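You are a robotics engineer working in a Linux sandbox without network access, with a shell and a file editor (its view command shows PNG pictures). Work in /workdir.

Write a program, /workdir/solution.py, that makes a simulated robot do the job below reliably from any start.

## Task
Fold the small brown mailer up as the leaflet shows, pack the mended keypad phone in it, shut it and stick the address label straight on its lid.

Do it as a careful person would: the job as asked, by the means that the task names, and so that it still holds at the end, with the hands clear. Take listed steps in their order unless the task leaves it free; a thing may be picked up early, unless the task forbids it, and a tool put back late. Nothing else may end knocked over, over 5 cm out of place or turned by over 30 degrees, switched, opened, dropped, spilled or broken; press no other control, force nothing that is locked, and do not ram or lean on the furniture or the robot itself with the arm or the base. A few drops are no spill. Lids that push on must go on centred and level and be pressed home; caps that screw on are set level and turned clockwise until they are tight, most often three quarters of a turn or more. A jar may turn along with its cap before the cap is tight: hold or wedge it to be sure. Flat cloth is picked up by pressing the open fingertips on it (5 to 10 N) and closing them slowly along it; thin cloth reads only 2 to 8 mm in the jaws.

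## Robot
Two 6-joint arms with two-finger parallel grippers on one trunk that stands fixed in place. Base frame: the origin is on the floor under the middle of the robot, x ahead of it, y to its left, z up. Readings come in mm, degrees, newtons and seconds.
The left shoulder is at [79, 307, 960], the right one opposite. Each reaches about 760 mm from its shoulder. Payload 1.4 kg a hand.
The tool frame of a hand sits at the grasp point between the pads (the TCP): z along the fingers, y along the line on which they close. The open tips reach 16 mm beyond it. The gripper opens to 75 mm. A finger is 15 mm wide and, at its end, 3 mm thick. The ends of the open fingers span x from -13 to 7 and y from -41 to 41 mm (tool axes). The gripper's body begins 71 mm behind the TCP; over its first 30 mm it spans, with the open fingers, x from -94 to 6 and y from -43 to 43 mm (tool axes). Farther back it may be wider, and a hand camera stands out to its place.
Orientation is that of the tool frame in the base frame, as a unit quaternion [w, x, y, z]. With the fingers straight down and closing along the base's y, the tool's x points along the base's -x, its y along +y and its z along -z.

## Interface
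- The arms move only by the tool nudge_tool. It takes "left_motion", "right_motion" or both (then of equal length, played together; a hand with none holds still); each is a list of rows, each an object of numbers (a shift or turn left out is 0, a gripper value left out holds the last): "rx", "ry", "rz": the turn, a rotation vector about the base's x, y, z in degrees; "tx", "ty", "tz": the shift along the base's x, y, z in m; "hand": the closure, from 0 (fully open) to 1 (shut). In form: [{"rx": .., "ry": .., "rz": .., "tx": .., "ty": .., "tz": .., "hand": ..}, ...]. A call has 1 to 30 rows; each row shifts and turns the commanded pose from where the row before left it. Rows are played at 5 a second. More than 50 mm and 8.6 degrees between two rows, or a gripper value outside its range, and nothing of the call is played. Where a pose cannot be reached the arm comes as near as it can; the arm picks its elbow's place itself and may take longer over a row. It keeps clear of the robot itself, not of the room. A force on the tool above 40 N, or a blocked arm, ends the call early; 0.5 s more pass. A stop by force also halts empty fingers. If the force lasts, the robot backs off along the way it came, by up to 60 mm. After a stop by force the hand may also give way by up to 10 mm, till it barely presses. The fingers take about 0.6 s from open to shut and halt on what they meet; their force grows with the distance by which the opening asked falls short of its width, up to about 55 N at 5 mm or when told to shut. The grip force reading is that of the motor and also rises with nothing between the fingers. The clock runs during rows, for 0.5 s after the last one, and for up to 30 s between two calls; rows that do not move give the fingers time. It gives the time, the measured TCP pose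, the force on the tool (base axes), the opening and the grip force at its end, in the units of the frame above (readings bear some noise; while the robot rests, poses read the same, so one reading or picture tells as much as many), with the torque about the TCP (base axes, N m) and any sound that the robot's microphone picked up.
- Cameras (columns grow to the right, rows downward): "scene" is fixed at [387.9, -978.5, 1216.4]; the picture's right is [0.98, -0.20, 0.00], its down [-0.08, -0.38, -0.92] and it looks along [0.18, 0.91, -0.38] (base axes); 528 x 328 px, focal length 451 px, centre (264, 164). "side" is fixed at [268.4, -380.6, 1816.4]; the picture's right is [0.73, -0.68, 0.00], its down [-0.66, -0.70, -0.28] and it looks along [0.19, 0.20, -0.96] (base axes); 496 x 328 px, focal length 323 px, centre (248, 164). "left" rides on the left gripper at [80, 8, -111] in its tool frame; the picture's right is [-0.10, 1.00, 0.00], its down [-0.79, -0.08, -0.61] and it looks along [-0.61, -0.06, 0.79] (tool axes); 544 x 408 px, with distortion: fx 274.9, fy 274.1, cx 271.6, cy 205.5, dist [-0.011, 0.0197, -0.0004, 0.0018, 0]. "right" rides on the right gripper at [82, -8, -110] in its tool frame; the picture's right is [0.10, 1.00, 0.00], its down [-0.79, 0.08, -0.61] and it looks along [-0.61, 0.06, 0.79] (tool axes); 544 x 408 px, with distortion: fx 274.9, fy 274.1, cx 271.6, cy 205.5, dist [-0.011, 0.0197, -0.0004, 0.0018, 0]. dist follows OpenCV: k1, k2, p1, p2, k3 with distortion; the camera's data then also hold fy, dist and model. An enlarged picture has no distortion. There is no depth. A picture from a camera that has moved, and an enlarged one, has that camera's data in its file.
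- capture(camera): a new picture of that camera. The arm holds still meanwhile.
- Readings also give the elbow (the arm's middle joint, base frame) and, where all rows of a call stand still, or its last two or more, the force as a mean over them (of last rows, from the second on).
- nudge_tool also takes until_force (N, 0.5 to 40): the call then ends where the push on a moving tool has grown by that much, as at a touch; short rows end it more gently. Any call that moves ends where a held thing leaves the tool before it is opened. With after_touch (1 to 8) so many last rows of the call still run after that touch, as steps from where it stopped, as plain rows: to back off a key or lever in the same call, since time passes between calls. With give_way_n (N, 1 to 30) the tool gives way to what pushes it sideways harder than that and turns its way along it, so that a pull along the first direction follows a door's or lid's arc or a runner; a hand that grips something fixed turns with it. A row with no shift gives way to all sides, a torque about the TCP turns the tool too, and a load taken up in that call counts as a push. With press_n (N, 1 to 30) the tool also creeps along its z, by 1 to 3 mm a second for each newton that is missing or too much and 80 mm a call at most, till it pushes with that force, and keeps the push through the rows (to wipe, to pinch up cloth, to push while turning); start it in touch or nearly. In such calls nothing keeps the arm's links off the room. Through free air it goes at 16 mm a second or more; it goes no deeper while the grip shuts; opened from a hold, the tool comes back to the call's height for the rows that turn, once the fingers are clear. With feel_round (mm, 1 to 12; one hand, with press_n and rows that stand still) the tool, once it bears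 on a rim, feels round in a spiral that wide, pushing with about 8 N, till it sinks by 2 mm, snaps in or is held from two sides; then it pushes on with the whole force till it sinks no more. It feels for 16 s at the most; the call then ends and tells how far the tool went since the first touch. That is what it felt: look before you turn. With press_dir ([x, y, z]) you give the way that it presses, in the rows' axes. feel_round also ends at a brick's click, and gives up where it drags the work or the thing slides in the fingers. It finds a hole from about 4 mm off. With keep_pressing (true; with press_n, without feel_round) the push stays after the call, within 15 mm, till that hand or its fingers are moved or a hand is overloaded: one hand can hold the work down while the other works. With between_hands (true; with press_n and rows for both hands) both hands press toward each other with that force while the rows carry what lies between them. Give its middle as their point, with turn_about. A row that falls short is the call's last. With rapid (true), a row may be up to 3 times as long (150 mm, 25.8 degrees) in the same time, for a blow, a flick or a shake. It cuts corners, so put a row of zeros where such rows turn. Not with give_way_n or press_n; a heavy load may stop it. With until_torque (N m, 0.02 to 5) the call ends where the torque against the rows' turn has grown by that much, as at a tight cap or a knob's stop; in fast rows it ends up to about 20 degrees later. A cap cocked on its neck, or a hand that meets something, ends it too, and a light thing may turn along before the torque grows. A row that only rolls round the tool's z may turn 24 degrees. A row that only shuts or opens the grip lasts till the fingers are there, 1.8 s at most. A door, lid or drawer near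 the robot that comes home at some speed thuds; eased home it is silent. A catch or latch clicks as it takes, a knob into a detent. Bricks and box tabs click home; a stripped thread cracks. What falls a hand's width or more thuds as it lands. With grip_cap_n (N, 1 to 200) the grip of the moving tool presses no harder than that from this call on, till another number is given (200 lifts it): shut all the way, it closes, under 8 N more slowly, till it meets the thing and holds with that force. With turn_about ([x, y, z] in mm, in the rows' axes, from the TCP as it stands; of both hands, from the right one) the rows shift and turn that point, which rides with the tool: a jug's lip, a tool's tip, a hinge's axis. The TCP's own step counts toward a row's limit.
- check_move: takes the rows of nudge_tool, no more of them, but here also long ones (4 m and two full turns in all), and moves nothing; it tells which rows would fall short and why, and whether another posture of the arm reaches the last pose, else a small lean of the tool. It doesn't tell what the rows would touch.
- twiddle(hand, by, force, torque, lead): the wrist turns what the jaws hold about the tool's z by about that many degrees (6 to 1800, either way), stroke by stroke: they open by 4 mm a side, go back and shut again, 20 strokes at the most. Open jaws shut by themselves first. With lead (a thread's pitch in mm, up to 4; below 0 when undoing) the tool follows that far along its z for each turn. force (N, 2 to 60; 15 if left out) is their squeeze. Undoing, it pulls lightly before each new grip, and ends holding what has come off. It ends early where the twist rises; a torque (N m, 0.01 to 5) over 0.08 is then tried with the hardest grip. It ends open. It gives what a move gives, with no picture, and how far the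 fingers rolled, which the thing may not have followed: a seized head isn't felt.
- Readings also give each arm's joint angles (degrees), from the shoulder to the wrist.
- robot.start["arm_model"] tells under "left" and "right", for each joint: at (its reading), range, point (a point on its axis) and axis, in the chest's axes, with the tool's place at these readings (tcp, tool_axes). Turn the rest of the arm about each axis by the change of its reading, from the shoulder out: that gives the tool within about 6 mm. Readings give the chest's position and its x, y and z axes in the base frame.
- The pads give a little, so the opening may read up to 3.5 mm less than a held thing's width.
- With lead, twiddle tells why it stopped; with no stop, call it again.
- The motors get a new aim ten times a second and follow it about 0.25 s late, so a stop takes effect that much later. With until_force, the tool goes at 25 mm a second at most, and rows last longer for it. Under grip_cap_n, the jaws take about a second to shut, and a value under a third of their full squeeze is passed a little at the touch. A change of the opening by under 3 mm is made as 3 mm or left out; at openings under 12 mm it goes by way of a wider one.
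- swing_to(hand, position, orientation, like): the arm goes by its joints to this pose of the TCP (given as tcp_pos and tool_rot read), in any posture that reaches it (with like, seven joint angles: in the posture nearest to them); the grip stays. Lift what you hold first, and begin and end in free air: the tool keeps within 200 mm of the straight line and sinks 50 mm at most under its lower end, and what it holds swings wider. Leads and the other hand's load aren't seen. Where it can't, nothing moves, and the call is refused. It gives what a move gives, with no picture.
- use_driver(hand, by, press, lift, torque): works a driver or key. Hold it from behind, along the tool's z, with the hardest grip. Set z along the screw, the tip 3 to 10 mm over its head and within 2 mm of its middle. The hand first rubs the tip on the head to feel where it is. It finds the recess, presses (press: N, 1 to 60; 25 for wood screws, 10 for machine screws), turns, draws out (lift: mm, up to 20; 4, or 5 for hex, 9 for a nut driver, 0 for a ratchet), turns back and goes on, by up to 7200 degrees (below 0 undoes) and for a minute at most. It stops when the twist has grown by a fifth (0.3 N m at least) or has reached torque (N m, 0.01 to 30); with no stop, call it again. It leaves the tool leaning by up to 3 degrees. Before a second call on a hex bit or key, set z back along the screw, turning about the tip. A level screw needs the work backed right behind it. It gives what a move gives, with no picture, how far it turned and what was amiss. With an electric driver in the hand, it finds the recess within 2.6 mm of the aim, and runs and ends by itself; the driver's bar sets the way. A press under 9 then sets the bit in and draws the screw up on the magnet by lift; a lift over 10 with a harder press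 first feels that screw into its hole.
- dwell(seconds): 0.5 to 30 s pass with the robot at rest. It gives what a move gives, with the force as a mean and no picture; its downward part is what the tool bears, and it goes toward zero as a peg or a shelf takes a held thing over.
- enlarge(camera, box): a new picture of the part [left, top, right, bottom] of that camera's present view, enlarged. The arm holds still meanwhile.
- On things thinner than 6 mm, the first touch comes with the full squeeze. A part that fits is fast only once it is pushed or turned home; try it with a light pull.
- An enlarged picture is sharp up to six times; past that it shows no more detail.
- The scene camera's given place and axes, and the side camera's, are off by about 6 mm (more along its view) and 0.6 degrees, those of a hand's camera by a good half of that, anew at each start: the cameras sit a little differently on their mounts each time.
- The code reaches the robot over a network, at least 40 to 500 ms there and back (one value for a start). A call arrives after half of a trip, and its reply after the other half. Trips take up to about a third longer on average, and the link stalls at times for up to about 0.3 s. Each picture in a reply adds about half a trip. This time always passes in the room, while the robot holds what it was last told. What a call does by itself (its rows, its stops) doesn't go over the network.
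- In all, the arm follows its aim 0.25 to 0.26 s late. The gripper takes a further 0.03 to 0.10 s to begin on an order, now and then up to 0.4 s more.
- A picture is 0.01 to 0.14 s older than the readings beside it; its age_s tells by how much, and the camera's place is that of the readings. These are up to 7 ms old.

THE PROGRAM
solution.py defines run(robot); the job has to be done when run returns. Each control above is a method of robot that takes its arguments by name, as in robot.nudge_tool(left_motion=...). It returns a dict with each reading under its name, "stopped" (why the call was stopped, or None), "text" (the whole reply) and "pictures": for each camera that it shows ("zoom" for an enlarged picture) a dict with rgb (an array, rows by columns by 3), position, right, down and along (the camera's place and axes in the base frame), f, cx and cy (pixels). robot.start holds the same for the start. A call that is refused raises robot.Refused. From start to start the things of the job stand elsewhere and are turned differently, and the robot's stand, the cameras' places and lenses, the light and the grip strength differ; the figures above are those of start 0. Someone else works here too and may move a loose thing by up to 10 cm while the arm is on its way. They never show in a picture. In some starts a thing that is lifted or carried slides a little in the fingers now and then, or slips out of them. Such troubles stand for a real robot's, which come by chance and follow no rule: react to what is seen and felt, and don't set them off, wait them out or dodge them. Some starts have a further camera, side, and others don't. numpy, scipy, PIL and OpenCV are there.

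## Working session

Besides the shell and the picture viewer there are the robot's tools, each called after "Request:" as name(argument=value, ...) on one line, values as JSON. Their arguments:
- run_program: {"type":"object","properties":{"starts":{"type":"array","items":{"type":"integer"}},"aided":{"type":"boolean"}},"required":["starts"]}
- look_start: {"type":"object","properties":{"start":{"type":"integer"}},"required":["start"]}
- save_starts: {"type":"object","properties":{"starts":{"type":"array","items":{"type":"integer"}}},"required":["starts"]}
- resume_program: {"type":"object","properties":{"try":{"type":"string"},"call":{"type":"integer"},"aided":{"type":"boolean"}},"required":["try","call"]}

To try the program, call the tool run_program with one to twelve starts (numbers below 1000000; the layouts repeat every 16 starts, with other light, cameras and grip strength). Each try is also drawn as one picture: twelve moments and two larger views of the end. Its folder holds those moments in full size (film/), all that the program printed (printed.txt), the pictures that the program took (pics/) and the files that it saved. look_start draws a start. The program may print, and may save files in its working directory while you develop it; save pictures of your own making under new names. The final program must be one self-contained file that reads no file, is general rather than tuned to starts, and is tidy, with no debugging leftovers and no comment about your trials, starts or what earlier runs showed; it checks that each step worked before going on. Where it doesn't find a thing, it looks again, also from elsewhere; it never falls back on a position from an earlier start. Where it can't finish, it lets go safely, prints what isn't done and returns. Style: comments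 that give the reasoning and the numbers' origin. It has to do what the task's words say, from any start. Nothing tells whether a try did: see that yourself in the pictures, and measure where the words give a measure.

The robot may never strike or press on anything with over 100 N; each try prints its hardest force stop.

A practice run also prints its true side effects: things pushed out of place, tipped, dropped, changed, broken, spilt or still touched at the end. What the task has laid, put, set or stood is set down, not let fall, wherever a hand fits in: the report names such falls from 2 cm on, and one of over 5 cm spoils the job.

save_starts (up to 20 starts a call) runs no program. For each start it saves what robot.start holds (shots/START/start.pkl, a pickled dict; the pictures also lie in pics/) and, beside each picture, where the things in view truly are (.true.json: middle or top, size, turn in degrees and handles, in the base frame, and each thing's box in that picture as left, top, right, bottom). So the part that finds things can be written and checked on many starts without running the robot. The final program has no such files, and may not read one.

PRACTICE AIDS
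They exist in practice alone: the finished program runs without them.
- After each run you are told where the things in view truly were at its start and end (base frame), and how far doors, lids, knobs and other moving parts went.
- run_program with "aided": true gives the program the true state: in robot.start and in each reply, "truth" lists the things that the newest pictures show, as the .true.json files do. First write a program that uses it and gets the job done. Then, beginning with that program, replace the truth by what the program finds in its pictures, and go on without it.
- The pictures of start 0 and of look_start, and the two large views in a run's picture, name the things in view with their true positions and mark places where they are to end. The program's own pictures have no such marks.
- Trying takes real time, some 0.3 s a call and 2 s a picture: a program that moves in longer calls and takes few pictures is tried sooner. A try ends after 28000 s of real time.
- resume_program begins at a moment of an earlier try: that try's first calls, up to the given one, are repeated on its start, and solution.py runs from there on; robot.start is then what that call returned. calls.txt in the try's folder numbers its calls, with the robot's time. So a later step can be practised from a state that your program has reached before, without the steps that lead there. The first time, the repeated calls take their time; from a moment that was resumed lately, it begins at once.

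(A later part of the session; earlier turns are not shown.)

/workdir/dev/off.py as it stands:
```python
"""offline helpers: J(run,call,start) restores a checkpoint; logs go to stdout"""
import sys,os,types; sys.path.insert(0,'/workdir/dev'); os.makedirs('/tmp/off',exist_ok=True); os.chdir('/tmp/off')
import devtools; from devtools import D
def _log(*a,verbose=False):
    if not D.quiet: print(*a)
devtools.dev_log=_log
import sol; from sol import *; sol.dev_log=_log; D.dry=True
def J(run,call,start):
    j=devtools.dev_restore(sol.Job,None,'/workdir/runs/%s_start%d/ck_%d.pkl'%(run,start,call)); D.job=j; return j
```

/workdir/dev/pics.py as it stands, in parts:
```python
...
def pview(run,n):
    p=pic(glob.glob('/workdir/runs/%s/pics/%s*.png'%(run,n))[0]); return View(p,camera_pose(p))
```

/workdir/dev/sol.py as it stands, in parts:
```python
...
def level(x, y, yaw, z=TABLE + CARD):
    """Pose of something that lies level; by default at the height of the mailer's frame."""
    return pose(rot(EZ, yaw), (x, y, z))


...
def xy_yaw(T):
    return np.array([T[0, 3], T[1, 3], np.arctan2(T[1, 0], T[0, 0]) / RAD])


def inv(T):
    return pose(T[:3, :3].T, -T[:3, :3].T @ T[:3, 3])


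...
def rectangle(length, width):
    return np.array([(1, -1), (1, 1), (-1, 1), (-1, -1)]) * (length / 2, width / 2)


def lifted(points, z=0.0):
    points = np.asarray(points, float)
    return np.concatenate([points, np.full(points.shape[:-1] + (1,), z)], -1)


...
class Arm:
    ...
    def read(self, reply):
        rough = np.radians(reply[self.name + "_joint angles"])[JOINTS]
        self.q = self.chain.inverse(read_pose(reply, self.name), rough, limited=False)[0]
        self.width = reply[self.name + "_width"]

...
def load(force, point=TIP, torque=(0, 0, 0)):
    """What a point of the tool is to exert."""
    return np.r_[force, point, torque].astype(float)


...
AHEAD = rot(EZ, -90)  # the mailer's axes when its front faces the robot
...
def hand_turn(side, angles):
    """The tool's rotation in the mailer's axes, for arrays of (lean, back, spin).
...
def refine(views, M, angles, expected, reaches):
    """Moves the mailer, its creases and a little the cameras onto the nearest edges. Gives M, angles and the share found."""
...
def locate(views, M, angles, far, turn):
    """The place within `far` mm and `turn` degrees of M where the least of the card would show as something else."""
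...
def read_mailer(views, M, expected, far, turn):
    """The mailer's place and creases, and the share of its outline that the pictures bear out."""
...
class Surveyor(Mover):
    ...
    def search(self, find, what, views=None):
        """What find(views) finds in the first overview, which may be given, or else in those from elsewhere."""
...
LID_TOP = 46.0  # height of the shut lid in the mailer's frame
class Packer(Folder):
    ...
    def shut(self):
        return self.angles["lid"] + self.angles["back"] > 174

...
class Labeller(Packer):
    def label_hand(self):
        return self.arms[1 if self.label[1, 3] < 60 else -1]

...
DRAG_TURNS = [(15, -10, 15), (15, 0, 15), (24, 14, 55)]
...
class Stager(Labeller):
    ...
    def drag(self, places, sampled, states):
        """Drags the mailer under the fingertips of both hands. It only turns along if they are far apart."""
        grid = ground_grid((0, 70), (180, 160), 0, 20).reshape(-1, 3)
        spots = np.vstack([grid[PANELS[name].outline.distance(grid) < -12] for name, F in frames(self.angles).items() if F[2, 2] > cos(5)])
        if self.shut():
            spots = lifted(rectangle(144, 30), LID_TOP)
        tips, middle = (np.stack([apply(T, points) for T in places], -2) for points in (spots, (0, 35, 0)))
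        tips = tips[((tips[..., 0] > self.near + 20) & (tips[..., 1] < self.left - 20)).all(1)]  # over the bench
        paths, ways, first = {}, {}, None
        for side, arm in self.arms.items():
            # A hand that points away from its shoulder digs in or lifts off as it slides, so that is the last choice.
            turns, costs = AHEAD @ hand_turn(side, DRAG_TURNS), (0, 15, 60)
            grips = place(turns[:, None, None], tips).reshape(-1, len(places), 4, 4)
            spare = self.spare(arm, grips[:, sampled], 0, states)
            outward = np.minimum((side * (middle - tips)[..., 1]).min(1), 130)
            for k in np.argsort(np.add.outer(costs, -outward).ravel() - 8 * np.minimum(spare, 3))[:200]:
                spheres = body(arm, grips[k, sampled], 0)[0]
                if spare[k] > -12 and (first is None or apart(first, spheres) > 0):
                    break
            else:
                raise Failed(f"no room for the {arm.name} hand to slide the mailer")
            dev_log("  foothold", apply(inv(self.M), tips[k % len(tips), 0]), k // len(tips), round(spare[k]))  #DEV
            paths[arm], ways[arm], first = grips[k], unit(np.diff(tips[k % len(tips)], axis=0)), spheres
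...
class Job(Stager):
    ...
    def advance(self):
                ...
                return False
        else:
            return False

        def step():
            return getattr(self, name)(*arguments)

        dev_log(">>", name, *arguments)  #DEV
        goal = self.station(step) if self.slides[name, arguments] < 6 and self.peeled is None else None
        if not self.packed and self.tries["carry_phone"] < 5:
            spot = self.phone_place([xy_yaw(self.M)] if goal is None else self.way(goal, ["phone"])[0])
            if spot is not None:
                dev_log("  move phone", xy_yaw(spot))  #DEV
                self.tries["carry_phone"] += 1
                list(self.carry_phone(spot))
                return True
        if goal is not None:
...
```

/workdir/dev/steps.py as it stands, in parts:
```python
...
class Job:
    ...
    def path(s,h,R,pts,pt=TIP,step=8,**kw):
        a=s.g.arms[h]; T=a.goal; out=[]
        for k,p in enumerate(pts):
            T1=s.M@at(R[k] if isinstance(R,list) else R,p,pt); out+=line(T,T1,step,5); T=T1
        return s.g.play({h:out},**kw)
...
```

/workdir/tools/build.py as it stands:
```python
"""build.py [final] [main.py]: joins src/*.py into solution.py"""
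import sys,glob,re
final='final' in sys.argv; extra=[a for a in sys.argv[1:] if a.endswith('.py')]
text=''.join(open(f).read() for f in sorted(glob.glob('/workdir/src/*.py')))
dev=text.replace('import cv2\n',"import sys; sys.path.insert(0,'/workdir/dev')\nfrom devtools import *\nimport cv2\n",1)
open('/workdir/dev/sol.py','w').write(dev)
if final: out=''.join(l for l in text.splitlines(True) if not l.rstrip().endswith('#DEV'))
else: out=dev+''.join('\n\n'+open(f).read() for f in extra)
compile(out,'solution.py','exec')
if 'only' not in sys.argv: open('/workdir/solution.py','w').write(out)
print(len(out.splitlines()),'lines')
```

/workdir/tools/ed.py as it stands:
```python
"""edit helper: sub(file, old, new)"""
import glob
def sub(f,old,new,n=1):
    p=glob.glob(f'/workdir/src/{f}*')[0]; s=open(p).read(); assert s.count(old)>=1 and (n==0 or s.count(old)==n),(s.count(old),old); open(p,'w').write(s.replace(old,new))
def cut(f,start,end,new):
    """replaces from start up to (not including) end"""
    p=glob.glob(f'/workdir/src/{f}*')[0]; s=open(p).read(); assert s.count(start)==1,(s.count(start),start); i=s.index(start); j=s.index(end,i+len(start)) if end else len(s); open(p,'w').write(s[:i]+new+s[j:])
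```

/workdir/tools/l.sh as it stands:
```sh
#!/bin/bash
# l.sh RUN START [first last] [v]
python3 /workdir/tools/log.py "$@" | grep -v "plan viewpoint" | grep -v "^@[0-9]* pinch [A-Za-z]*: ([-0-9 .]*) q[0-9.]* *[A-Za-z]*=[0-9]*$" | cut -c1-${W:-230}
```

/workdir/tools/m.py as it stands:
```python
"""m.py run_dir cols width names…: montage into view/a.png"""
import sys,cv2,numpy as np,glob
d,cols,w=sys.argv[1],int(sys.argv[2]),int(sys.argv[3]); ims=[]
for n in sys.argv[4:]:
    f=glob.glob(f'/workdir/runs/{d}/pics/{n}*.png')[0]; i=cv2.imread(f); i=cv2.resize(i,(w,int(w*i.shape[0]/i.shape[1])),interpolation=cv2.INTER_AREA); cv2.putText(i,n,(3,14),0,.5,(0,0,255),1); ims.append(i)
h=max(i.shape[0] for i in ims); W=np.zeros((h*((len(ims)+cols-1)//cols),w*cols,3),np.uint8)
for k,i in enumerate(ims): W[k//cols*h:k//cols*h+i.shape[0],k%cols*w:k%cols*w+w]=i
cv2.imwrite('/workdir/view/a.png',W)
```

```bash
cd /workdir && ls; ls runs/085_start53 | head -20; cat src/60_tracking.py src/70_survey.py
```

```text
dev
looks
pics
runs
shots
solution.py
src
start0
tools
view
calls.txt
ck_106.pkl
ck_119.pkl
ck_132.pkl
ck_145.pkl
ck_158.pkl
ck_176.pkl
ck_194.pkl
ck_212.pkl
ck_227.pkl
ck_245.pkl
ck_261.pkl
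ck_279.pkl
ck_295.pkl
ck_310.pkl
ck_329.pkl
ck_351.pkl
ck_368.pkl
ck_386.pkl
ck_403.pkl


# ---------------------------------------------------------------------------------------------------- reading the folds
def panel_tables():
    """Points round all panels with their tangents and panel numbers; and the panel at each mm of the blank."""
    rims = [edge_samples(panel.outline.points, 5) for panel in PANELS.values()]
    grid = ground_grid((0, 0), (260, 260), 0, 1)
    distances = np.array([panel.outline.distance(grid) for panel in PANELS.values()])
    return (np.vstack([points for points, _ in rims]) - EZ * CARD / 2, np.vstack([along for _, along in rims]),
            np.repeat(range(len(rims)), [len(points) for points, _ in rims]),
            np.where(distances.min(0) < 0.8, distances.argmin(0), -1))


RIM, RIM_ALONG, RIM_PANEL, OWNER = panel_tables()


def hangs_on(name, crease):
    return name is not None and (name == crease or hangs_on(PANELS[name].parent, crease))


MOVES_WITH = np.array([[hangs_on(name, crease) for crease in CREASES] for name in PANELS])
Contour = namedtuple("Contour", "points outward panel pixels normals lengths free")
Reading = namedtuple("Reading", "M angles share")


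def panel_poses(M, angles):
    return M @ np.array(list(frames(angles).values()))


def contour(view, F):
    """The edges of the card that a view should show with the panels at F. `free` ones have no card behind them."""
    R, camera = F[RIM_PANEL, :3, :3], view.T[:3, 3]
    points, along = (np.einsum("nij,nj->ni", R, v) for v in (RIM, RIM_ALONG))
    points, face = points + F[RIM_PANEL, :3, 3], R[:, :, 2]
    outward = unit(np.cross(along, points - camera))
    outward *= np.sign((outward * np.cross(along, face)).sum(1, keepdims=True))
    points += face * CARD / 2 * np.sign((outward * face).sum(1, keepdims=True))  # the face that stands out farther
    pixels = view.project(points)
    k = np.flatnonzero(view.inside(pixels, 4) & (view.sample(view.hidden, pixels) < 0.1))
    # How far behind each point a ray that passes just outside it meets another panel.
    rays = points[k] + 2.5 * outward[k] - camera
    origins, ways = np.einsum("pji,pj->pi", F[:, :3, :3], camera - F[:, :3, 3]), rays @ F[:, :3, :3]
    nearest, numbers = np.full(len(k), np.inf), np.arange(len(F))[:, None]
    for z in (0, -CARD):
        t = (z - origins[:, None, 2]) / (ways[..., 2] + 1e-9)
        i, j = (np.clip(origins[:, None, axis] + t * ways[..., axis] + 260.5, 0, 520).astype(int) for axis in (0, 1))
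        nearest = np.minimum(nearest, np.where((OWNER[j, i] == numbers) & (RIM_PANEL[k] != numbers), t, np.inf).min(0))
    behind = (nearest - 1) * np.linalg.norm(rays, axis=1)
    k, behind = k[behind > 9], behind[behind > 9]
    tangents = view.project(points[k] + along[k]) - pixels[k]
    normals = unit(tangents)[:, ::-1] * (-1, 1)
    normals *= np.sign(((view.project(points[k] + outward[k]) - pixels[k]) * normals).sum(1, keepdims=True))
    return Contour(points[k], outward[k], RIM_PANEL[k], pixels[k], normals, 5 * np.linalg.norm(tangents, axis=1), np.isinf(behind))


def edge_strength(view, edge, steps):
    """How clearly the picture has each edge at these pixel steps outward, from 0 to about 1."""
    probes = edge.pixels[:, None] + np.r_[steps - 1, steps + 1][:, None] * edge.normals[:, None]
    fall = np.subtract(*np.split(view.sample(view.marks, probes), 2, 1))
    return np.where(edge.free[:, None], np.maximum(fall[..., 0], 0) / 0.25, np.abs(fall[..., 1]) / 0.25)


def agreement(views, M, angles):
    """How well a state of the mailer explains the pictures, in pixels of edge found."""
    F, score = panel_poses(M, angles), 0
    corners = [apply(T, lifted(panel.outline.points, z)) for T, panel in zip(F, PANELS.values()) for z in (0, -CARD)]
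    for view in views:
        edge, mask = contour(view, F), np.zeros(view.card.shape, np.uint8)
        score += edge.lengths @ (np.minimum(edge_strength(view, edge, np.arange(-1.5, 2)).max(1), 1) - 0.45)
        pixels = np.int32((view.project(np.vstack(corners)) - 0.5) * 16)
        for polygon in np.split(pixels, np.cumsum([len(c) for c in corners])[:-1]):
            cv2.fillPoly(mask, [polygon], 1, shift=4)
        score += cv2.mean(view.card, mask)[0] * cv2.countNonZero(mask) / 6
    return score


def lid_down(angles):
    """Whether the tuck flap has reached the front wall."""
    return angles["lid"] + angles["back"] > 155


def boxed_in(angles):
    """The creases that cannot move, so that pictures could only mislead: on the bench, in a latched wall, under the lid."""
    names = [LETTER[side] + name for side in LETTER if latched(angles, side) for name in ("out", "top", "in", "fear", "bear")]
    return names + ["tuck", "Lwing", "Rwing"] * int(lid_down(angles) or angles["back"] < 15) + ["lid"] * int(angles["back"] < 15)


def refine(views, M, angles, expected, reaches):
    """Moves the mailer, its creases and a little the cameras onto the nearest edges. Gives M, angles and the share found."""
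    angles, turns, wide = dict(angles), np.zeros((len(views), 3)), 0.0
    cameras, n, unseen = [view.T for view in views], 3 + len(CREASES), boxed_in(angles)
    for reach in reaches:
        F, rows, errors, weights = panel_poses(M, angles), [], [], []
        hinges = np.array([apply(T, PANELS[name].hinge) for T, name in zip(F[1:], CREASES)])
        pivots = np.array([T[:3, :3] @ PANELS[name].axis for T, name in zip(F[1:], CREASES)]) * RAD
        for k, view in enumerate(views):
            edge, steps = contour(view, F), np.arange(-reach, reach + 0.01, 0.25)
            strength = edge_strength(view, edge, steps)
            best = (np.minimum(strength, 1) * (1 - 0.3 * np.abs(steps) / reach) + 0.05 * strength).argmax(1)
            near = np.maximum(strength - 0.6 * strength[np.arange(len(best)), best, None], 0) * (np.abs(steps - steps[best, None]) < 2)
            errors.append(near @ steps / (near.sum(1) + 1e-9) - wide * edge.free)
            weights.append(np.clip(2 * strength.max(1) - 0.6, 0, 1) * edge.lengths / 8 * np.where(edge.free, 1, 0.5))
            gain = edge.outward * ((view.project(edge.points + edge.outward) - edge.pixels) * edge.normals).sum(1, keepdims=True)
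            J = np.zeros((len(gain), n + 3 * len(views) + 1))
            J[:, :2], J[:, 2], J[:, -1] = gain[:, :2], np.cross(edge.points - M[:3, 3], gain)[:, 2] * RAD, edge.free
            J[:, 3:n] = np.einsum("nck,ck->nc", np.cross(edge.points[:, None] - hinges, gain[:, None]), pivots) * MOVES_WITH[edge.panel]
            J[:, n + 3 * k:n + 3 * k + 3] = np.cross(gain, edge.points - view.T[:3, 3]) * RAD
            rows.append(J)
        J, error, weight = np.vstack(rows), np.concatenate(errors), np.concatenate(weights)
        astray = np.array([(expected[name] - angles[name]) * (name not in unseen) for name in CREASES])
        pull = np.r_[0, 0, 0, astray * (np.abs(astray) < 12), -turns.ravel(), -wide]
        firmness = np.r_[30, 30, 10, [0.01 if name in unseen else 4 for name in CREASES], [0.15] * turns.size, 0.3] ** -2.0
        x = np.zeros(len(pull))
        for _ in range(4):
            w = weight / (1 + ((error - J @ x) / (0.3 + reach / 5)) ** 2)
            x = np.linalg.solve(J.T * w @ J + np.diag(firmness), J.T * w @ error + firmness * pull)
        M, turns, wide = level(*(xy_yaw(M) + x[:3])), turns + x[n:-1].reshape(-1, 3), wide + x[-1]
        angles.update({name: angles[name] + change for name, change in zip(CREASES, x[3:n])})
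        for view, T, turn in zip(views, cameras, turns):
            view.T = pose(from_rotvec(turn * RAD) @ T[:3, :3], T[:3, 3])
    found = (np.abs(error - J @ x) < 1.5) & (weight > 0)
    return M, angles, found[J[:, -1] > 0].mean()


def locate(views, M, angles, far, turn):
    """The place within `far` mm and `turn` degrees of M where the least of the card would show as something else."""
    grid = ground_grid((0, 73), (192, 168), 0, 16).reshape(-1, 3)
    points = np.vstack([apply(F, grid[PANELS[name].outline.distance(grid) < 0]) for name, F in frames(angles).items()])
    images = [cv2.GaussianBlur(np.minimum(view.card, 0.2), (0, 0), 2) for view in views]
    best, spans = xy_yaw(M), np.array([far, far, turn], float)
    while spans[0] > 5:
        steps = np.stack(np.meshgrid(*(np.linspace(-s, s, 2 * max(2, int(s / p)) + 1) for s, p in zip(spans, (20, 20, 8)))), -1)
        places = best + steps.reshape(-1, 3)
        scores = np.concatenate([sum(view.seen_from_above(image, spread_out(points, some, TABLE + CARD)).sum(1)
                                     for view, image in zip(views, images)) for some in np.array_split(places, len(places) // 100)])
        best, spans = places[scores.argmax()], np.minimum(spans / 2.5, (16, 16, 6))
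    return level(*best)


def trials(angles, name):
    """Other states of the mailer: a crease turned, alone or with the next one turned back; or a whole side changed."""
    low, high = {"lid": (-36, 92), "wing": (-60, 108)}.get(name.lstrip("LR"), (0, 126))
    states = [{**angles, name: angle} for angle in range(low, high + 1, 6)]
    child = {"back": "lid", "lid": "tuck", "Lout": "Lin", "Rout": "Rin", "Ltop": "Lin", "Rtop": "Rin"}.get(name)
    states += [{**state, child: angles[name] + angles[child] - state[name]} for state in states if child]
    states *= name not in boxed_in(angles)
    for side, letter in LETTER.items():
        if name == letter + "out" and min(angles[letter + "fear"], angles[letter + "bear"]) > 60 and not lid_down(angles):
            states += [{**angles, **LATCHED[side]}, {**angles, **SPRUNG[side]}]
    return states


def read_mailer(views, M, expected, far, turn):
    """The mailer's place and creases, and the share of its outline that the pictures bear out."""
    def merit(angles):  # a crease leaves what is expected of it only for 30 pixels of edge, so hidden ones stay
        return agreement(views, M, angles) - sum(min(2 * abs(angles[name] - expected[name]), 30) for name in CREASES)

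    views = [copy(view) for view in views]
    M, angles, _ = refine(views, locate(views, M, expected, far, turn), expected, expected, (9, 7, 5, 3))
    for _ in range(3):
        before = angles
        for name in CREASES:
            angles = max([angles] + trials(angles, name), key=merit)
        if angles is before:
            break
        M, angles, _ = refine(views, M, angles, expected, (7, 5, 3))
    for side in LETTER:
        if latched(angles, side):
            angles.update({name: LATCHED[side][name] for name in boxed_in(angles) if name in LATCHED[side]})
    return Reading(*refine(views, M, angles, expected, (3, 2.5, 2)))


# ---------------------------------------------------------------------------------------------------- looking round
OVERVIEWS = [((5, 190), (35, 190)), ((15, 300), (42, 300)), ((-5, 130), (25, 130))]


class Surveyor(Mover):
    """Finds the things on the bench."""

    def picture(self, arm):
        return View(self.rig.call("capture", camera=arm.name)["pictures"][arm.name], arm.pose() @ arm.mount)

    def overview(self, *stands):
        """Pictures from high over each half of the bench. stands: how far the hands tip back, and how far out they are."""
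        views = []
        for back, out in stands:
            self.travel_both({side: place(AHEAD @ hand_turn(side, (0, back, 0)), (290 + 2 * back, -out * side, 980))
                              for side in HANDS}, 0, cap=20, rest=2)
            views += [self.picture(arm) for arm in self.arms.values()]
        return views

    def calibration_poses(self, arm, count, seed):
        """Poses that see the blank from 200 to 290 mm above it, with joint angles as unlike each other as can be."""
        rng, n = np.random.default_rng(seed), 1500
        R = AHEAD @ hand_turn(arm.side, rng.uniform((-20, -15, -30), (45, 45, 110), (n, 3)))
        sight = R @ (-0.45, 0, 0.89)  # a little above the middle of the picture, where the fingers are not
        target = apply(self.M, (0, 30, 0)) + lifted(rng.uniform(-40, 40, (n, 2)))
        T = place(R, target + sight * (rng.uniform(200, 290, n) / sight[:, 2])[:, None], arm.mount[:3, 3])
        x, y, z = T[:, :3, 3].T
        T = T[(z > 870) & (z < 1050) & (x > 200) & (x < 500) & (np.abs(y) < 330)]  # above the feeder, short of the leaflet
        T = T[self.spare(arm, T[:, None], 0, other=self.standing(self.arms[-arm.side])) > 5][:60]
        if len(T) < count:
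            raise Failed("the blank lies where the cameras cannot see it well")
        q = np.array([arm.chain.inverse(t, arm.q)[0] for t in T])
        scaled = (q - q.mean(0)) / q.std(0)
        chosen = [np.argmax((scaled ** 2).sum(1))]
        while len(chosen) < count:
            chosen.append(np.argmax(np.min([((scaled - scaled[k]) ** 2).sum(1) for k in chosen], 0)))
        return T[sorted(chosen, key=lambda k: q[k, 5])]

    def parking(self, side):
        return place(AHEAD @ hand_turn(side, (10, 5, 20)), (320, self.M[1, 3] / 2 - 320 * side, 940))

    def park(self):
        self.travel_both({side: self.parking(side) for side in HANDS}, 0, cap=20, rest=0)

    def calibrate(self, seed):
        """Calibrates both arms on the flat blank. Tells whether the pictures agree; they do not if it has been moved."""
        shots = []
        for side, arm in self.arms.items():
            aside = place(AHEAD @ hand_turn(-side, (10, 10, 20)), (290, 420 * side, 960))
            self.travel_both({-side: aside, side: arm.goal}, 0)
            for T in self.calibration_poses(arm, 7, seed):
                self.travel(arm, T, rest=2)
                shots.append((arm, arm.bent(), self.picture(arm)))
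        for self.M in find_blank([view for *_, view in shots]) or []:  # its outline fits only if the turn is the right one
            sightings = [(arm, q, *fit) for arm, q, view in shots if (fit := camera_from_blank(view, self.M))]
            if len(sightings) >= 10:
                break
        else:
            return False
        self.M, misfits = calibrate_arms(self.arms, self.M, sightings)
        dev_log("  misfits", misfits)  #DEV
        agreeing = [arm for (arm, *_), misfit in zip(sightings, misfits) if misfit < 3]
        if len(agreeing) >= len(sightings) - 1 and min(map(agreeing.count, self.arms.values())) >= 5:
            return True
        for arm in self.arms.values():
            arm.calibrate(UNCALIBRATED)
        return False

    def note_phone(self, phone):
        self.phone, self.blocks["phone"] = phone, (shift(phone, EZ * PHONE[2] / 2), PHONE / 2)

    def note_label(self, label):
        self.label = label
        self.blocks["feeder"] = (label @ pose(None, (0, LABEL_OUT, -FEEDER[2] / 2)), FEEDER / 2)
        self.blocks["label"] = (label, np.r_[LABEL / 2, 1])

    def search(self, find, what, views=None):
        """What find(views) finds in the first overview, which may be given, or else in those from elsewhere."""
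        for stands in OVERVIEWS:
            found = find(views or self.overview(*stands))
            if found is not None:
                return found
            views = None
        raise Lost(f"the {what} is not to be seen")

    def survey(self):
        for arm in self.arms.values():
            self.rig.anchor(arm)
        for attempt in range(4):
            try:
                self.M = self.search(find_blank, "flat mailer")[0]
                if self.calibrate(attempt):
                    break
            except Failed as failure:
                dev_log("  FAILED", failure)  #DEV
                continue
        else:
            raise Lost("the arms could not be calibrated on the flat mailer")
        views = self.overview(*OVERVIEWS[0])
        dev_gauge(self)  #DEV
        dev_dump("overview2", views, self.M)  #DEV
        self.near, self.left, foot = self.search(lambda views: find_bench(views, self.M), "leaflet", views)
        board = foot @ about((0, 0, 0), EX, LEAFLET_SLOPE) @ pose(None, (0, LEAFLET[1] / 2, -40))
        self.blocks["leaflet"] = (board, np.r_[LEAFLET / 2, 40])
        self.note_phone(self.search(find_phone, "phone", views))
        self.note_label(self.search(find_label, "label", views))
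        dev_log("  bench", self.near, self.left, xy_yaw(foot), "phone", xy_yaw(self.phone), "label", xy_yaw(self.label))  #DEV

    def viewpoint(self, arm, target, like, other=()):
        """A pose that has the target in the upper part of the picture, above the fingers. like: hand_tilt and distance."""
        def make(x):
            R = AHEAD @ hand_tilt(arm.side, x[:, 0], x[:, 1])
            camera = target - R @ (-sin(15), 0, cos(15)) * x[:, 2:]
            return inv(self.M) @ place(R, camera, arm.mount[:3, 3])[:, None]

        return self.M @ self.best(arm, make, like, [15, 25, 60], 0, other=other)[0][0]

    def close_views(self, tilt, azimuth, distance):
        """Each hand sees the mailer aslant from its own side."""
        height = max(apply(F, lifted(PANELS[name].outline.points))[:, 2].max() for name, F in frames(self.angles).items())
        target = apply(self.M, (0, 45 if self.angles["back"] < 50 else 5, min(height / 3, 45)))
        left = self.viewpoint(self.arms[-1], target, [tilt, azimuth, distance])
        right = self.viewpoint(self.arms[1], target, [tilt, azimuth, distance], swept(self.arms[-1], [left], 0))
        self.travel_both({-1: left, 1: right}, 0, cap=20, rest=2)
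        return [self.picture(arm) for arm in self.arms.values()]

    def look(self):
        """Reads the mailer's place and creases anew. If it is not where it was, the search widens to the whole bench."""
        for attempt, like in enumerate(2 * [(27, 55, 335), (15, 80, 350)]):
            if attempt == 2:
                self.M = locate(self.overview(*OVERVIEWS[0]), level(450, 50, -90), self.angles, 330, 180)
            # Only from low down does a lid that is not quite shut stand out against the bench.
            views = self.close_views(*((50, 85, 310) if self.angles["lid"] > 60 and attempt == 0 else like))
            reading = read_mailer(views, self.M, self.angles, 50, 24)
            if reading.share < 0.9:
                reading = max(reading, read_mailer(views, self.M, self.angles, 140, 72), key=lambda r: r.share)
            moved = np.linalg.norm(reading.M[:3, 3] - self.M[:3, 3])
            dev_look(self, views, reading)  #DEV
            if reading.share > 0.7:
                self.M, self.angles = reading.M, reading.angles
            if reading.share > (0.7 if attempt else 0.85) and moved < 70:
                return views
        raise Lost("the mailer cannot be made out")
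```

```bash
cd /workdir && cat dev/pics.py; ls runs/085_start39/pics | tail -12; ls runs/085_start39 | grep -v ck_ | tr '\n' ' '; W=200 tools/l.sh 085 39 | tail -8; sed -n 1,80p src/50_views.py
```

```text
"""views from the pictures that a try saved (poses as the motors read them)"""
exec(open('/workdir/dev/off.py').read())
import json,glob
def pic(f):
    p=json.load(open(f[:-4]+'.json')); p['rgb']=cv2.imread(f)[...,::-1].copy(); return p
def pview(run,n):
    p=pic(glob.glob('/workdir/runs/%s/pics/%s*.png'%(run,n))[0]); return View(p,camera_pose(p))
746_left.json
746_left.png
747_right.json
747_right.png
748_zoom.json
748_zoom.png
750_left.json
750_left.png
751_right.json
751_right.png
752_zoom.json
752_zoom.png
calls.txt dump.pkl film film.png log.txt pics printed.txt solution.py verbose.txt @502 roll_side 1: !left the tool; !click; (413 70 -80.) Rout=90 Rin=0 Rbear=0 Rfear=0
@540 pack: phone lies [0.9 -1.8 -2.2]; (410 69 -81.) 
@556 fold_wing 1: plan right reach -9; station [410.5 68.7 -80.6] inf -> (0.0, ([410, 10, -88])) 1; way 131; (405 15 -88.) 
@567 fold_wing 1: (403 14 -90.) Rwing=82
@584 fold_wing -1: (402 16 -89.) Lwing=86
@601 fold_tuck: (406 16 -88.) back=91 tuck=53
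@618 shut_lid: (411 13 -88.) front=90 lid=90 tuck=90 <Rwing=80(89!)>
@648 stick_label: close-up [-2.5 -0.6 2.1 0 0 0.5]; in hand [0.6 0.7 3.2 -0.5 -1.7 -4.5] 0.86; (312 17 -118.)  <Rwing=80(89!)> (313 15 -118.) lid=86 <Rwing=80(89!)> <lid=86(91!)> on lid [-0.3 1.4 -0.3


# ---------------------------------------------------------------------------------------------------- pictures
def warmth(rgb):
    """The log of red over blue, which shade does not change: 0 on the bench, 0.46 on card, far below 0 on the phone."""
    return np.log((rgb[..., 0] + 6) / (rgb[..., 2] + 6))


def white_point(rgb):
    """A camera's colour cast. The grey bench is the coolest of the large bright things in a picture."""
    smooth = cv2.GaussianBlur(np.float32(rgb), (0, 0), 2)
    bright = smooth[smooth.mean(2) >= min(90, np.percentile(smooth.mean(2), 80))]
    grey = bright[np.abs(warmth(bright) - np.percentile(warmth(bright), 12)) < 0.02].mean(0)
    return grey / grey.mean()


class View:
    """A picture and the true pose of its camera."""

    def __init__(self, picture, T):
        self.T, self.white = T, white_point(picture["rgb"])
        self.rgb = np.float32(picture["rgb"] / self.white)
        # A colour that is burnt out was truly brighter. Left as it is, it would tint the label.
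        self.rgb = np.where(picture["rgb"] > 240, self.rgb.max(2, keepdims=True), self.rgb)
        self.focal = np.array([picture["f"], picture.get("fy", picture["f"])])
        self.centre = np.array([picture["cx"], picture["cy"]])
        self.distortion = picture.get("dist", np.zeros(5))
        self.size = np.array(self.rgb.shape[1::-1])
        smooth = cv2.GaussianBlur(self.rgb, (0, 0), 0.7)
        self.warmth, self.light = warmth(smooth), smooth.mean(2)
        # The robot hides things: with its black arms, and with its trunk, which overhangs the bench up to TRUNK.
        columns, rows = (np.stack(np.meshgrid(*map(np.arange, self.size)), -1) - self.centre).T.swapaxes(1, 2)
        rays = vector(columns / self.focal[0], rows / self.focal[1], 1) @ T[:3, :3].T
        behind = rays[..., 0] * (T[2, 3] - TABLE) < np.minimum(rays[..., 2], 0) * (T[0, 3] - TRUNK - 8)
        black = np.uint8((smooth.max(2) < 62) & (np.abs(self.warmth) < 0.2) | behind)
        self.hidden = np.float32(cv2.dilate(cv2.morphologyEx(black, cv2.MORPH_OPEN, np.ones((5, 5))), np.ones((7, 7))))
        # +1 where the picture shows card, -1 where it shows something else, 0 where the robot or the phone hides it.
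        self.card = np.clip((self.warmth - 0.26) / 0.12, -1, 1) * (1 - self.hidden) * (self.warmth > -0.2)
        self.marks = np.dstack([np.clip(self.warmth, 0, 0.5), np.log(self.light + 10)])

    def project(self, points, T=None):
        """Pixels of points, with OpenCV's lens model. Points behind the camera land outside the picture."""
        p = apply(inv(self.T if T is None else T), points)
        xy = np.where(p[..., 2:] > 20, p[..., :2] / np.maximum(p[..., 2:], 20), 5.0)
        k1, k2, p1, p2, k3 = self.distortion
        r2 = np.minimum((xy ** 2).sum(-1, keepdims=True), 3)
        tangential = np.array([p2, p1])
        xy = xy * (1 + r2 * (k1 + r2 * (k2 + r2 * k3)) + 2 * (xy @ tangential)[..., None]) + r2 * tangential
        return xy * self.focal + self.centre

    def inside(self, pixels, border=3):
        return ((pixels > border) & (pixels < self.size - border)).all(-1)

    @staticmethod
    def sample(image, pixels):
        """Values of an image between its pixels, whose middles lie at half numbers."""
        flat = np.float32(pixels.reshape(-1, 2) - 0.5)
        grid = np.resize(flat, (len(flat) // 1000 + 1, 1000, 2))  # remap takes no very long rows
        values = cv2.remap(np.float32(image), grid, None, cv2.INTER_LINEAR, borderMode=cv2.BORDER_REPLICATE)
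        return values.reshape(-1, *image.shape[2:])[:len(flat)].reshape(pixels.shape[:-1] + image.shape[2:])

    def seen_from_above(self, image, grid):
        pixels = self.project(grid)
        return self.sample(image, pixels) * self.inside(pixels)

    def edges(self, image, points, along, reach, T=None, past_dark=False):
        """Looks for the strongest fall of an image across an outline, within `reach` pixels to either side.

        Gives the pixels found, the outward normals there, and the height of the fall (0 where it cannot be seen).
        """
        pixels = self.project(points, T)
        normal = unit(self.project(points + along, T) - pixels)[:, ::-1] * (-1, 1)
        steps = np.arange(-reach - 1, reach + 1.01, 0.25)
        probes = pixels[:, None] + steps[:, None] * normal[:, None]
        profile, hidden = self.sample(image, probes), self.hidden * (not past_dark)
        fall, steps = (profile[:, :-8] - profile[:, 8:]) * (self.sample(hidden, probes)[:, 4:-4] < 0.5), steps[4:-4]
        height = fall.max(1, keepdims=True)
        weight = np.maximum(fall - 0.6 * height, 0) * (np.abs(steps - steps[fall.argmax(1), None]) < 2.5)
        found = pixels + normal * ((weight @ steps) / (weight.sum(1) + 1e-9))[:, None]
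        return found, normal, height[:, 0] * self.inside(pixels, 4) * (self.sample(hidden, found) < 0.1)
```

```bash
cd /workdir && for S in 39 55 71 35 50 46 53; do n=$(grep '>> stick_label' runs/085_start$S/log.txt | head -1 | sed 's/.*@//'); echo -n "$S @$n: "; ls runs/085_start$S/pics | grep png | grep -v zoom | awk -F_ -v n=$n '$1+0>n' | head -3 | tr '\n' ' '; echo; done; cat dev/off.py; python3 - <<'E'
import pickle,glob
exec(open('/workdir/dev/off.py').read())
f=sorted(glob.glob('/workdir/runs/085_start39/ck_6*.pkl'))[-2]
d=pickle.load(open(f,'rb')); print(f,type(d), list(d) if isinstance(d,dict) else len(d))
E
```

```text
39 @648: 659_left.png 660_right.png 677_left.png 
55 @681: 689_left.png 690_right.png 707_left.png 
71 @665: 674_left.png 675_right.png 692_left.png 
35 @754: 760_left.png 761_right.png 778_left.png 
50 @717: 728_left.png 729_right.png 745_left.png 
46 @708: 711_left.png 712_right.png 728_left.png 
53 @688: 699_left.png 700_right.png 717_left.png 
"""offline helpers: J(run,call,start) restores a checkpoint; logs go to stdout"""
import sys,os,types; sys.path.insert(0,'/workdir/dev'); os.makedirs('/tmp/off',exist_ok=True); os.chdir('/tmp/off')
import devtools; from devtools import D
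def _log(*a,verbose=False):
    if not D.quiet: print(*a)
devtools.dev_log=_log
import sol; from sol import *; sol.dev_log=_log; D.dry=True
def J(run,call,start):
    j=devtools.dev_restore(sol.Job,None,'/workdir/runs/%s_start%d/ck_%d.pkl'%(run,start,call)); D.job=j; return j
/workdir/runs/085_start39/ck_65.pkl <class 'tuple'> 3
```

```bash
cd /workdir && cat > /tmp/w/inhand.py <<'E'
exec(open('/workdir/dev/pics.py').read())
import time
for S,c,n in ((39,648,660),(55,681,690),(71,665,675),(35,754,761),(50,717,729),(46,708,712),(53,688,700)):
    j=J('085',c,S); v=pview('085_start%d'%S,'%d_'%n)
    r=read_mailer([v],j.M,j.angles,50,24)
    M,_,sh=refine([copy(v)],r.M,j.angles,j.angles,(3,2))
    t=time.time(); L=locate([v],r.M,j.angles,100,30)
    print(S,'read',np.round(xy_yaw(inv(j.M)@r.M),1),round(r.share,2),'locate rel',np.round(xy_yaw(inv(r.M)@L),1),round(time.time()-t,2),end=' | ')
    for d in ((30,0,0),(0,40,0),(-70,60,10),(0,0,12)):
        M0=r.M@level(*d,0)
        r2=read_mailer([v],M0,j.angles,100,30); print(np.round(xy_yaw(inv(r.M)@r2.M)),round(r2.share,2),end=' ')
    print()
E
python3 /tmp/w/inhand.py; python3 tools/m.py 085_start39 2 400 659_left 660_right
```

```text
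39 read [  0.8 -13.5  -1.6] 0.96 locate rel [-71.1 122.4 -22.4] 0.05 | [-64.  93.   0.] 0.36 [-18. 123. -61.] 0.41 [-111.  186.    4.] 0.34 [-64.  93.   1.] 0.36 
55 read [-3.2 -3.5 -1.1] 0.78 locate rel [-50.9 107.8 -18.2] 0.04 | [-44.  87.   0.] 0.48 [-45.  87.   0.] 0.44 [-44.  88.   0.] 0.43 [-45.  88.   0.] 0.48 
71 read [-2.6 -8.5 -1.7] 0.85 locate rel [-56.4 130.8 -29.4] 0.04 | [-52.  94.  -1.] 0.39 [-60. 129. -25.] 0.24 [-88. 183.  -1.] 0.4 [-48.  85.  -1.] 0.34 
35 read [ 0.  -8.5 -3.1] 1.0 locate rel [-77.4 118.6 -22.4] 0.06 | [-61.  77.  -3.] 0.43 [-61.  81.  -3.] 0.41 [-61.  76.   1.] 0.31 [-61.  78.  -3.] 0.44 
50 read [-29.9  56.3 -26.5] 0.26 locate rel [-79.5  71.6 -28.8] 0.04 | [-38.  63. -33.] 0.45 [-39.  64. -33.] 0.46 [-38.  64. -33.] 0.46 [-51.  31. -33.] 0.45 
46 read [-32.7  66.6 -14.5] 0.32 locate rel [ -8.4  56.2 -37.2] 0.04 | [ 34.  44. -50.] 0.44 [ 18.  23. -50.] 0.44 [-44. 117. -43.] 0.42 [-45.  56.  -1.] 0.25 
53 read [-24.8  30.5  -0.1] 0.49 locate rel [-29.5  84.5 -37.2] 0.04 | [ 20.  66. -56.] 0.38 [-50. 130. -38.] 0.34 [-41.  68.   3.] 0.35 [-49.  95. -19.] 0.18 
```

View /workdir/view/a.png

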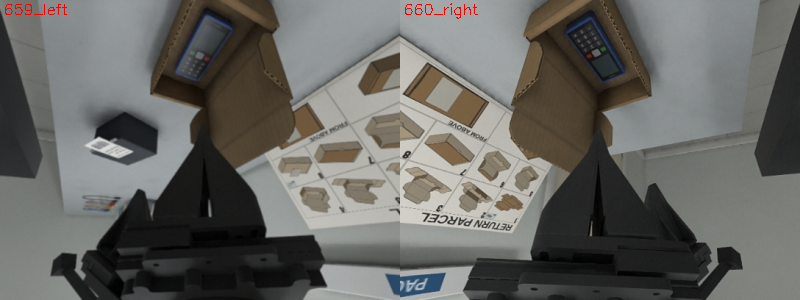

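```bash
cd /workdir && for S in 39 55 71 35 50 46 53; do echo -n "$S: "; ls runs/085_start$S/pics | grep png | grep -v zoom | tail -14 | sed 's/.png//' | tr '\n' ' '; echo; done
```

```text
39: 642_left 643_right 659_left 660_right 677_left 678_right 708_left 709_right 713_right 721_left 746_left 747_right 750_left 751_right 
55: 660_left 661_right 672_left 673_right 689_left 690_right 707_left 708_right 741_left 742_right 746_right 755_left 780_left 781_right 
71: 645_left 646_right 656_left 657_right 674_left 675_right 692_left 693_right 724_left 725_right 730_right 738_left 762_left 763_right 
35: 724_left 725_right 742_left 743_right 760_left 761_right 778_left 779_right 815_left 816_right 821_right 829_left 854_left 855_right 
50: 710_left 711_right 728_left 729_right 745_left 746_right 777_left 778_right 782_right 792_left 817_left 818_right 821_left 822_right 
46: 882_left 883_right 887_left 888_right 890_left 891_right 893_left 894_right 896_left 897_right 899_left 900_right 902_left 903_right 
53: 868_left 869_right 872_left 873_right 875_left 876_right 878_left 879_right 881_left 882_right 884_left 885_right 887_left 888_right 
```

```bash
cd /workdir && sed -i 's/for S,c,n in .*/for S,c,n in ((39,648,721),(55,681,755),(71,665,738),(35,754,829),(50,717,792)):/' /tmp/w/inhand.py && python3 /tmp/w/inhand.py; python3 tools/m.py 085_start39 2 400 713_right 721_left
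```

```text
39 read [-41.5 -35.1 -71.7] 0.83 locate rel [-58.7   0.    3. ] 0.05 | [-62.  -0.   0.] 0.67 [-62.  -0.   0.] 0.67 [-62.  -0.   0.] 0.67 [-62.  -0.   0.] 0.67 
55 read [-66.3 -91.4  15.1] 0.61 locate rel [ -4.5  80.7 -12.8] 0.05 | [-1. 55.  2.] 0.66 [-1. 55.  2.] 0.66 [-1. 55.  2.] 0.66 [-1. 54.  3.] 0.78 
71 read [-80.4  -2.4 -74.4] 0.6 locate rel [-21.5  22.2   5.8] 0.05 | [-19.  25.   0.] 0.62 [-19.  25.   0.] 0.62 [-19.  25.   0.] 0.62 [-19.  25.   0.] 0.62 
35 read [-45.3  21.3  -1.6] 0.74 locate rel [ 3.4 -7.9  7.2] 0.05 | [-1. -1. -0.] 0.72 [-0. -1. -0.] 0.72 [-0. -1. -0.] 0.72 [-0. -1. -0.] 0.72 
50 read [-61.5 -40.7  28.3] 0.78 locate rel [ -3.6  25.9 -15.8] 0.04 | [-0. -0.  0.] 0.82 [-0.  0. -0.] 0.78 [-0. -0.  0.] 0.75 [-0.  0. -0.] 0.78 
```

View /workdir/view/a.png

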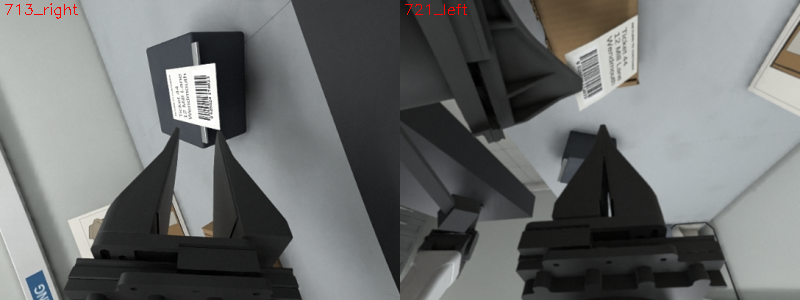

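```bash
cd /workdir && python3 - <<'E'
import glob,re,os
for f in sorted(glob.glob('runs/0[6-8]*_start*/verbose.txt')):
    step=''; out=[]
    for l in open(f):
        if '>>' in l: step=l.strip()
        m=re.search(r'phone seen \[\s*([-\d.]+)\s+([-\d.]+)',l)
        if m and (float(m[1])**2+float(m[2])**2)**.5>25: out.append(f'{step[:28]}:{m[1]},{m[2]}')
    if out: print(f.split('/')[1],out[:3])
E
grep -n "def dev_look" -A22 dev/devtools.py | cut -c1-200
```

```text
081_start34 ['>> pinch Lin @111:20.6,-147.5', '>> lift_front @343:-40.2,8.4']
082_start23 ['>> pinch Lin @61:84.2,-7.6']
082_start32 ['>> pinch Lin @49:45.7,-71.2']
083_start36 ['>> pinch Rin @90:31.,-21.5']
083_start42 ['>> pack @455:13.3,-45.6']
085_start35 ['>> pinch Lin @49:-42.9,-48.5']
085_start39 ['>> pinch Rin @150:-18.3,-18.7']
085_start50 ['>> pinch Lin @126:110.9,-466.3']
085_start55 ['>> pinch Lin @109:-41.3,6.', '>> pinch front @154:-17.8,-20.5', '>> fold_ear 1 front @300:-37.5,45.5']
83:def dev_look(job,views,r):
84-    M=r.M; e=np.array([M[0,3],M[1,3],np.degrees(np.arctan2(M[1,0],M[0,0]))]); m,A,zoom,err=None,{},{},''
85-    if not D.dry:
86-        fixed_cams(job); keep=job.M; job.M=M; zoom=dict(job.rig.call('enlarge',camera='scene',box=zoom_box(job,'scene',190,50))['pictures']['zoom']); job.M=keep
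87-        m,A=true_state(3); T=M
88-        if m is not None:
89-            T=job.G@_level(*m); d=np.linalg.inv(T)@M; d=np.array([d[0,3],d[1,3],np.degrees(np.arctan2(d[1,0],d[0,0]))])
90-            if np.abs(d).max()>3: err='MERR %s'%d.round()
91-        dev_dump('look',views,(job.M.copy(),dict(job.angles)),(T,{**r.angles,**{k:v for k,v in A.items() if k in r.angles}},list(A)),zoom,getattr(job,'G',None))
92-    hid=[s+n for s in 'LR' for n in('out','top','in','fear','bear') if r.angles[s+'out']>82 and r.angles[s+'top']+r.angles[s+'in']>165]
93-    off=lambda k: k in A and abs(r.angles[k]-A[k])>(4.5 if k not in hid else 20)
94-    dev_log('[%s]'%clock(),e.round(),'q%.2f'%r.share,err,' '.join('%s=%d%s'%(k,round(v),'(%d!)'%round(A[k]) if off(k) else '') for k,v in sorted(r.angles.items()) if off(k) or abs(v)>3.5 and (k not
95-def dev_run(Job,robot,ck=None,first=None):
96-    try:
97-        if ck: job=dev_restore(Job,robot,glob.glob('/workdir/runs/%s_start*/ck_%d.pkl'%ck[:2] if len(ck)<3 else '/workdir/runs/%s_start%d/ck_%d.pkl'%(ck[0],ck[2],ck[1]))[0])
98-        else: D.job=job=Job(robot); job.survey()
99-        D.job=job
100-        if first: first(job)
101-        job.finish()
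102-    except StopRun: pass
103-    except Exception: dev_log(traceback.format_exc()[-900:])
104-    dev_log('END',clock()); D.job.report()
105-def again(n,*a,most=2):
```

```bash
cd /workdir && grep -n "def sab2" -B1 -A12 dev/devtools.py | cut -c1-220; cat > /tmp/w/e1.py <<'E'
import sys; sys.path.insert(0,'/workdir/tools')
from ed import *
sub('90','self.slides[name, arguments] < 6 and self.peeled is None else None','self.slides[name, arguments] < 6 and name != "dab" else None')
sub('88','''        if self.shut():
            spots = lifted(rectangle(144, 30), LID_TOP)
''','''        free = [arm for arm in self.arms.values() if self.peeled is None or arm is not self.label_hand()]
        if self.shut():  # while the other one holds the label, a hand alone has to press on the middle
            spots = lifted(rectangle(144, 30) * (len(free) - 1), LID_TOP)
''')
sub('88','''        for side, arm in self.arms.items():
            # A hand that points away from its shoulder digs in or lifts off as it slides, so that is the last choice.
            turns, costs = AHEAD @ hand_turn(side, DRAG_TURNS), (0, 15, 60)
''','''        for arm in free:
            # A hand that points away from its shoulder digs in or lifts off as it slides, so that is the last choice.
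            turns, costs = AHEAD @ hand_turn(arm.side, DRAG_TURNS), (0, 15, 60)
''')
sub('88','outward = np.minimum((side * (middle - tips)','outward = np.minimum((arm.side * (middle - tips)')
E
python3 /tmp/w/e1.py; python3 tools/build.py only; ls runs/085_start46/ck_* runs/085_start53/ck_* | sed 's/.*start//' | tr '\n' ' ' | cut -c1-1500; W=260 tools/l.sh 085 46 | tail -7; W=260 tools/l.sh 085 53 | tail -7
```

```text
118-    return n!='pinch' and D.job.tries[n,a]>=3+(n!='roll_side') or D.job.slides[n,a]>=6
119:def sab2(n,*a):
120-    "in half of the starts the first laying goes without the helper's press; in two layouts the phone is drawn nearer once"
121-    job=D.job
122-    if not hasattr(D,'mode'):
123-        D.mode='spoil' if int(abs(job.phone[0,3])*1000)%2 else 'none'; dev_log('  mode',D.mode)
124-        y=np.degrees(np.arctan2(job.M[1,0],job.M[0,0]))
125-        D.draw=-60<y<-40
126-    if D.draw and n=='raise_front':
127-            D.draw=False; p=job.phone[:3,3].copy(); type(job).beyond_grip=lambda self,T: np.linalg.norm(T[:3,3]-p)<25 and not self.tries['draw_phone',()]>1
128-    D.spoil=n=='stick_label' and job.tries[n,a]==0 and D.mode=='spoil'; D.peek=n=='stick_label'
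129-    return n!='pinch' and job.tries[n,a]>=4 or job.slides[n,a]>=6
2686 lines
46/ck_112.pkl 46/ck_125.pkl 46/ck_138.pkl 46/ck_151.pkl 46/ck_164.pkl 46/ck_178.pkl 46/ck_192.pkl 46/ck_205.pkl 46/ck_222.pkl 46/ck_241.pkl 46/ck_260.pkl 46/ck_275.pkl 46/ck_298.pkl 46/ck_316.pkl 46/ck_333.pkl 46/ck_351.pkl 46/ck_368.pkl 46/ck_381.pkl 46/ck_405.pkl 46/ck_470.pkl 46/ck_49.pkl 46/ck_494.pkl 46/ck_540.pkl 46/ck_556.pkl 46/ck_573.pkl 46/ck_606.pkl 46/ck_622.pkl 46/ck_639.pkl 46/ck_65.pkl 46/ck_656.pkl 46/ck_673.pkl 46/ck_708.pkl 46/ck_771.pkl 46/ck_796.pkl 46/ck_81.pkl 46/ck_819.pkl 46/ck_842.pkl 46/ck_96.pkl 53/ck_106.pkl 53/ck_119.pkl 53/ck_132.pkl 53/ck_145.pkl 53/ck_158.pkl 53/ck_176.pkl 53/ck_194.pkl 53/ck_212.pkl 53/ck_227.pkl 53/ck_245.pkl 53/ck_261.pkl 53/ck_279.pkl 53/ck_295.pkl 53/ck_310.pkl 53/ck_329.pkl 53/ck_351.pkl 53/ck_368.pkl 53/ck_386.pkl 53/ck_403.pkl 53/ck_421.pkl 53/ck_439.pkl 53/ck_463.pkl 53/ck_49.pkl 53/ck_510.pkl 53/ck_523.pkl 53/ck_547.pkl 53/ck_587.pkl 53/ck_603.pkl 53/ck_620.pkl 53/ck_637.pkl 53/ck_65.pkl 53/ck_654.pkl 53/ck_688.pkl 53/ck_749.pkl 53/ck_772.pkl 53/ck_797.pkl 53/ck_80.pkl 53/ck_820.pkl 53/ck_93.pkl 
@639 fold_wing -1: (413 2 -84.) Lwing=86 back=90 <Rwing=83(88!)>
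@656 fold_tuck: (416 2 -84.) tuck=56
@673 shut_lid: (421 3 -83.) lid=87 tuck=90 <Rwing=83(89!)>
@708 stick_label: close-up [-2.9 -0.3 1.2 0 0 0.5]; in hand [1.8 2.6 4.2 -0.8 1.8 1.5] 0.83; (342 -11 -100.) front=90 <Rwing=83(89!)> (341 -13 -100.)  <Rwing=83(89!)> <lid=86(91!)> on lid [0.2 -3 4.1 0.5] 0.1;
@771 stick_label: plan stick_label right reach -63; FAILED no room for the right hand (reach); (341 -11 -99.) front=87 <Rwing=83(89!)> on lid [233 58.1 -13.7 -33.1] 0.24;
@796 stick_label: plan stick_label right reach -62; FAILED no room for the right hand (reach); (341 -11 -99.)  <Rwing=83(89!)> on lid [5.5 31.6 19.6 21.7] 0.16;
@819 stick_label: plan stick_label right reach -62; FAILED no room for the right hand (reach); (341 -12 -99.)  <Rwing=83(89!)> on lid [36.5 46.7 -144.2 13.5] 0.17; END #842 t1542 wall1634 cpu184;
@620 fold_wing -1: (398 8 -92.) Lwing=82 <Rwing=80(85!)>
@637 fold_tuck: (402 9 -91.) tuck=55 <Rwing=80(85!)>
@654 shut_lid: !left the tool; (399 7 -90.) lid=87 tuck=90 <Lwing=80(89!)> <Rwing=80(89!)>
@688 stick_label: close-up [-2.6 -0.1 1.1 0 0 0.5]; in hand [11.6 2.7 0 -0.1 0.3 -7.7] 0.89; (321 13 -110.)  <Lwing=80(89!)> <Rwing=80(89!)> (322 12 -110.) back=93 lid=84 <Lwing=80(89!)> <Rwing=80(89!)> <lid=84(91!)> on lid [6.7 29.1 16.5 0.1] 0.1;
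@749 stick_label: plan stick_label right trunk -15; FAILED no room for the right hand (trunk); (321 13 -110.) back=90 lid=88 <Lwing=80(89!)> <Rwing=80(89!)> on lid [-10 2.3 0.2 -21.5] 0.16;
@772 stick_label: plan stick_label right trunk -15; FAILED no room for the right hand (trunk); (321 15 -111.)  <Lwing=80(89!)> <Rwing=80(89!)> on lid [8.7 2.2 1.7 -19.1] 0.26;
@797 stick_label: plan stick_label right trunk -15; FAILED no room for the right hand (trunk); (321 18 -111.)  <Lwing=80(89!)> <Rwing=80(89!)> on lid [10.7 2.1 1.7 -18 ] 0.3; END #820 t1991 wall1945 cpu207;
```

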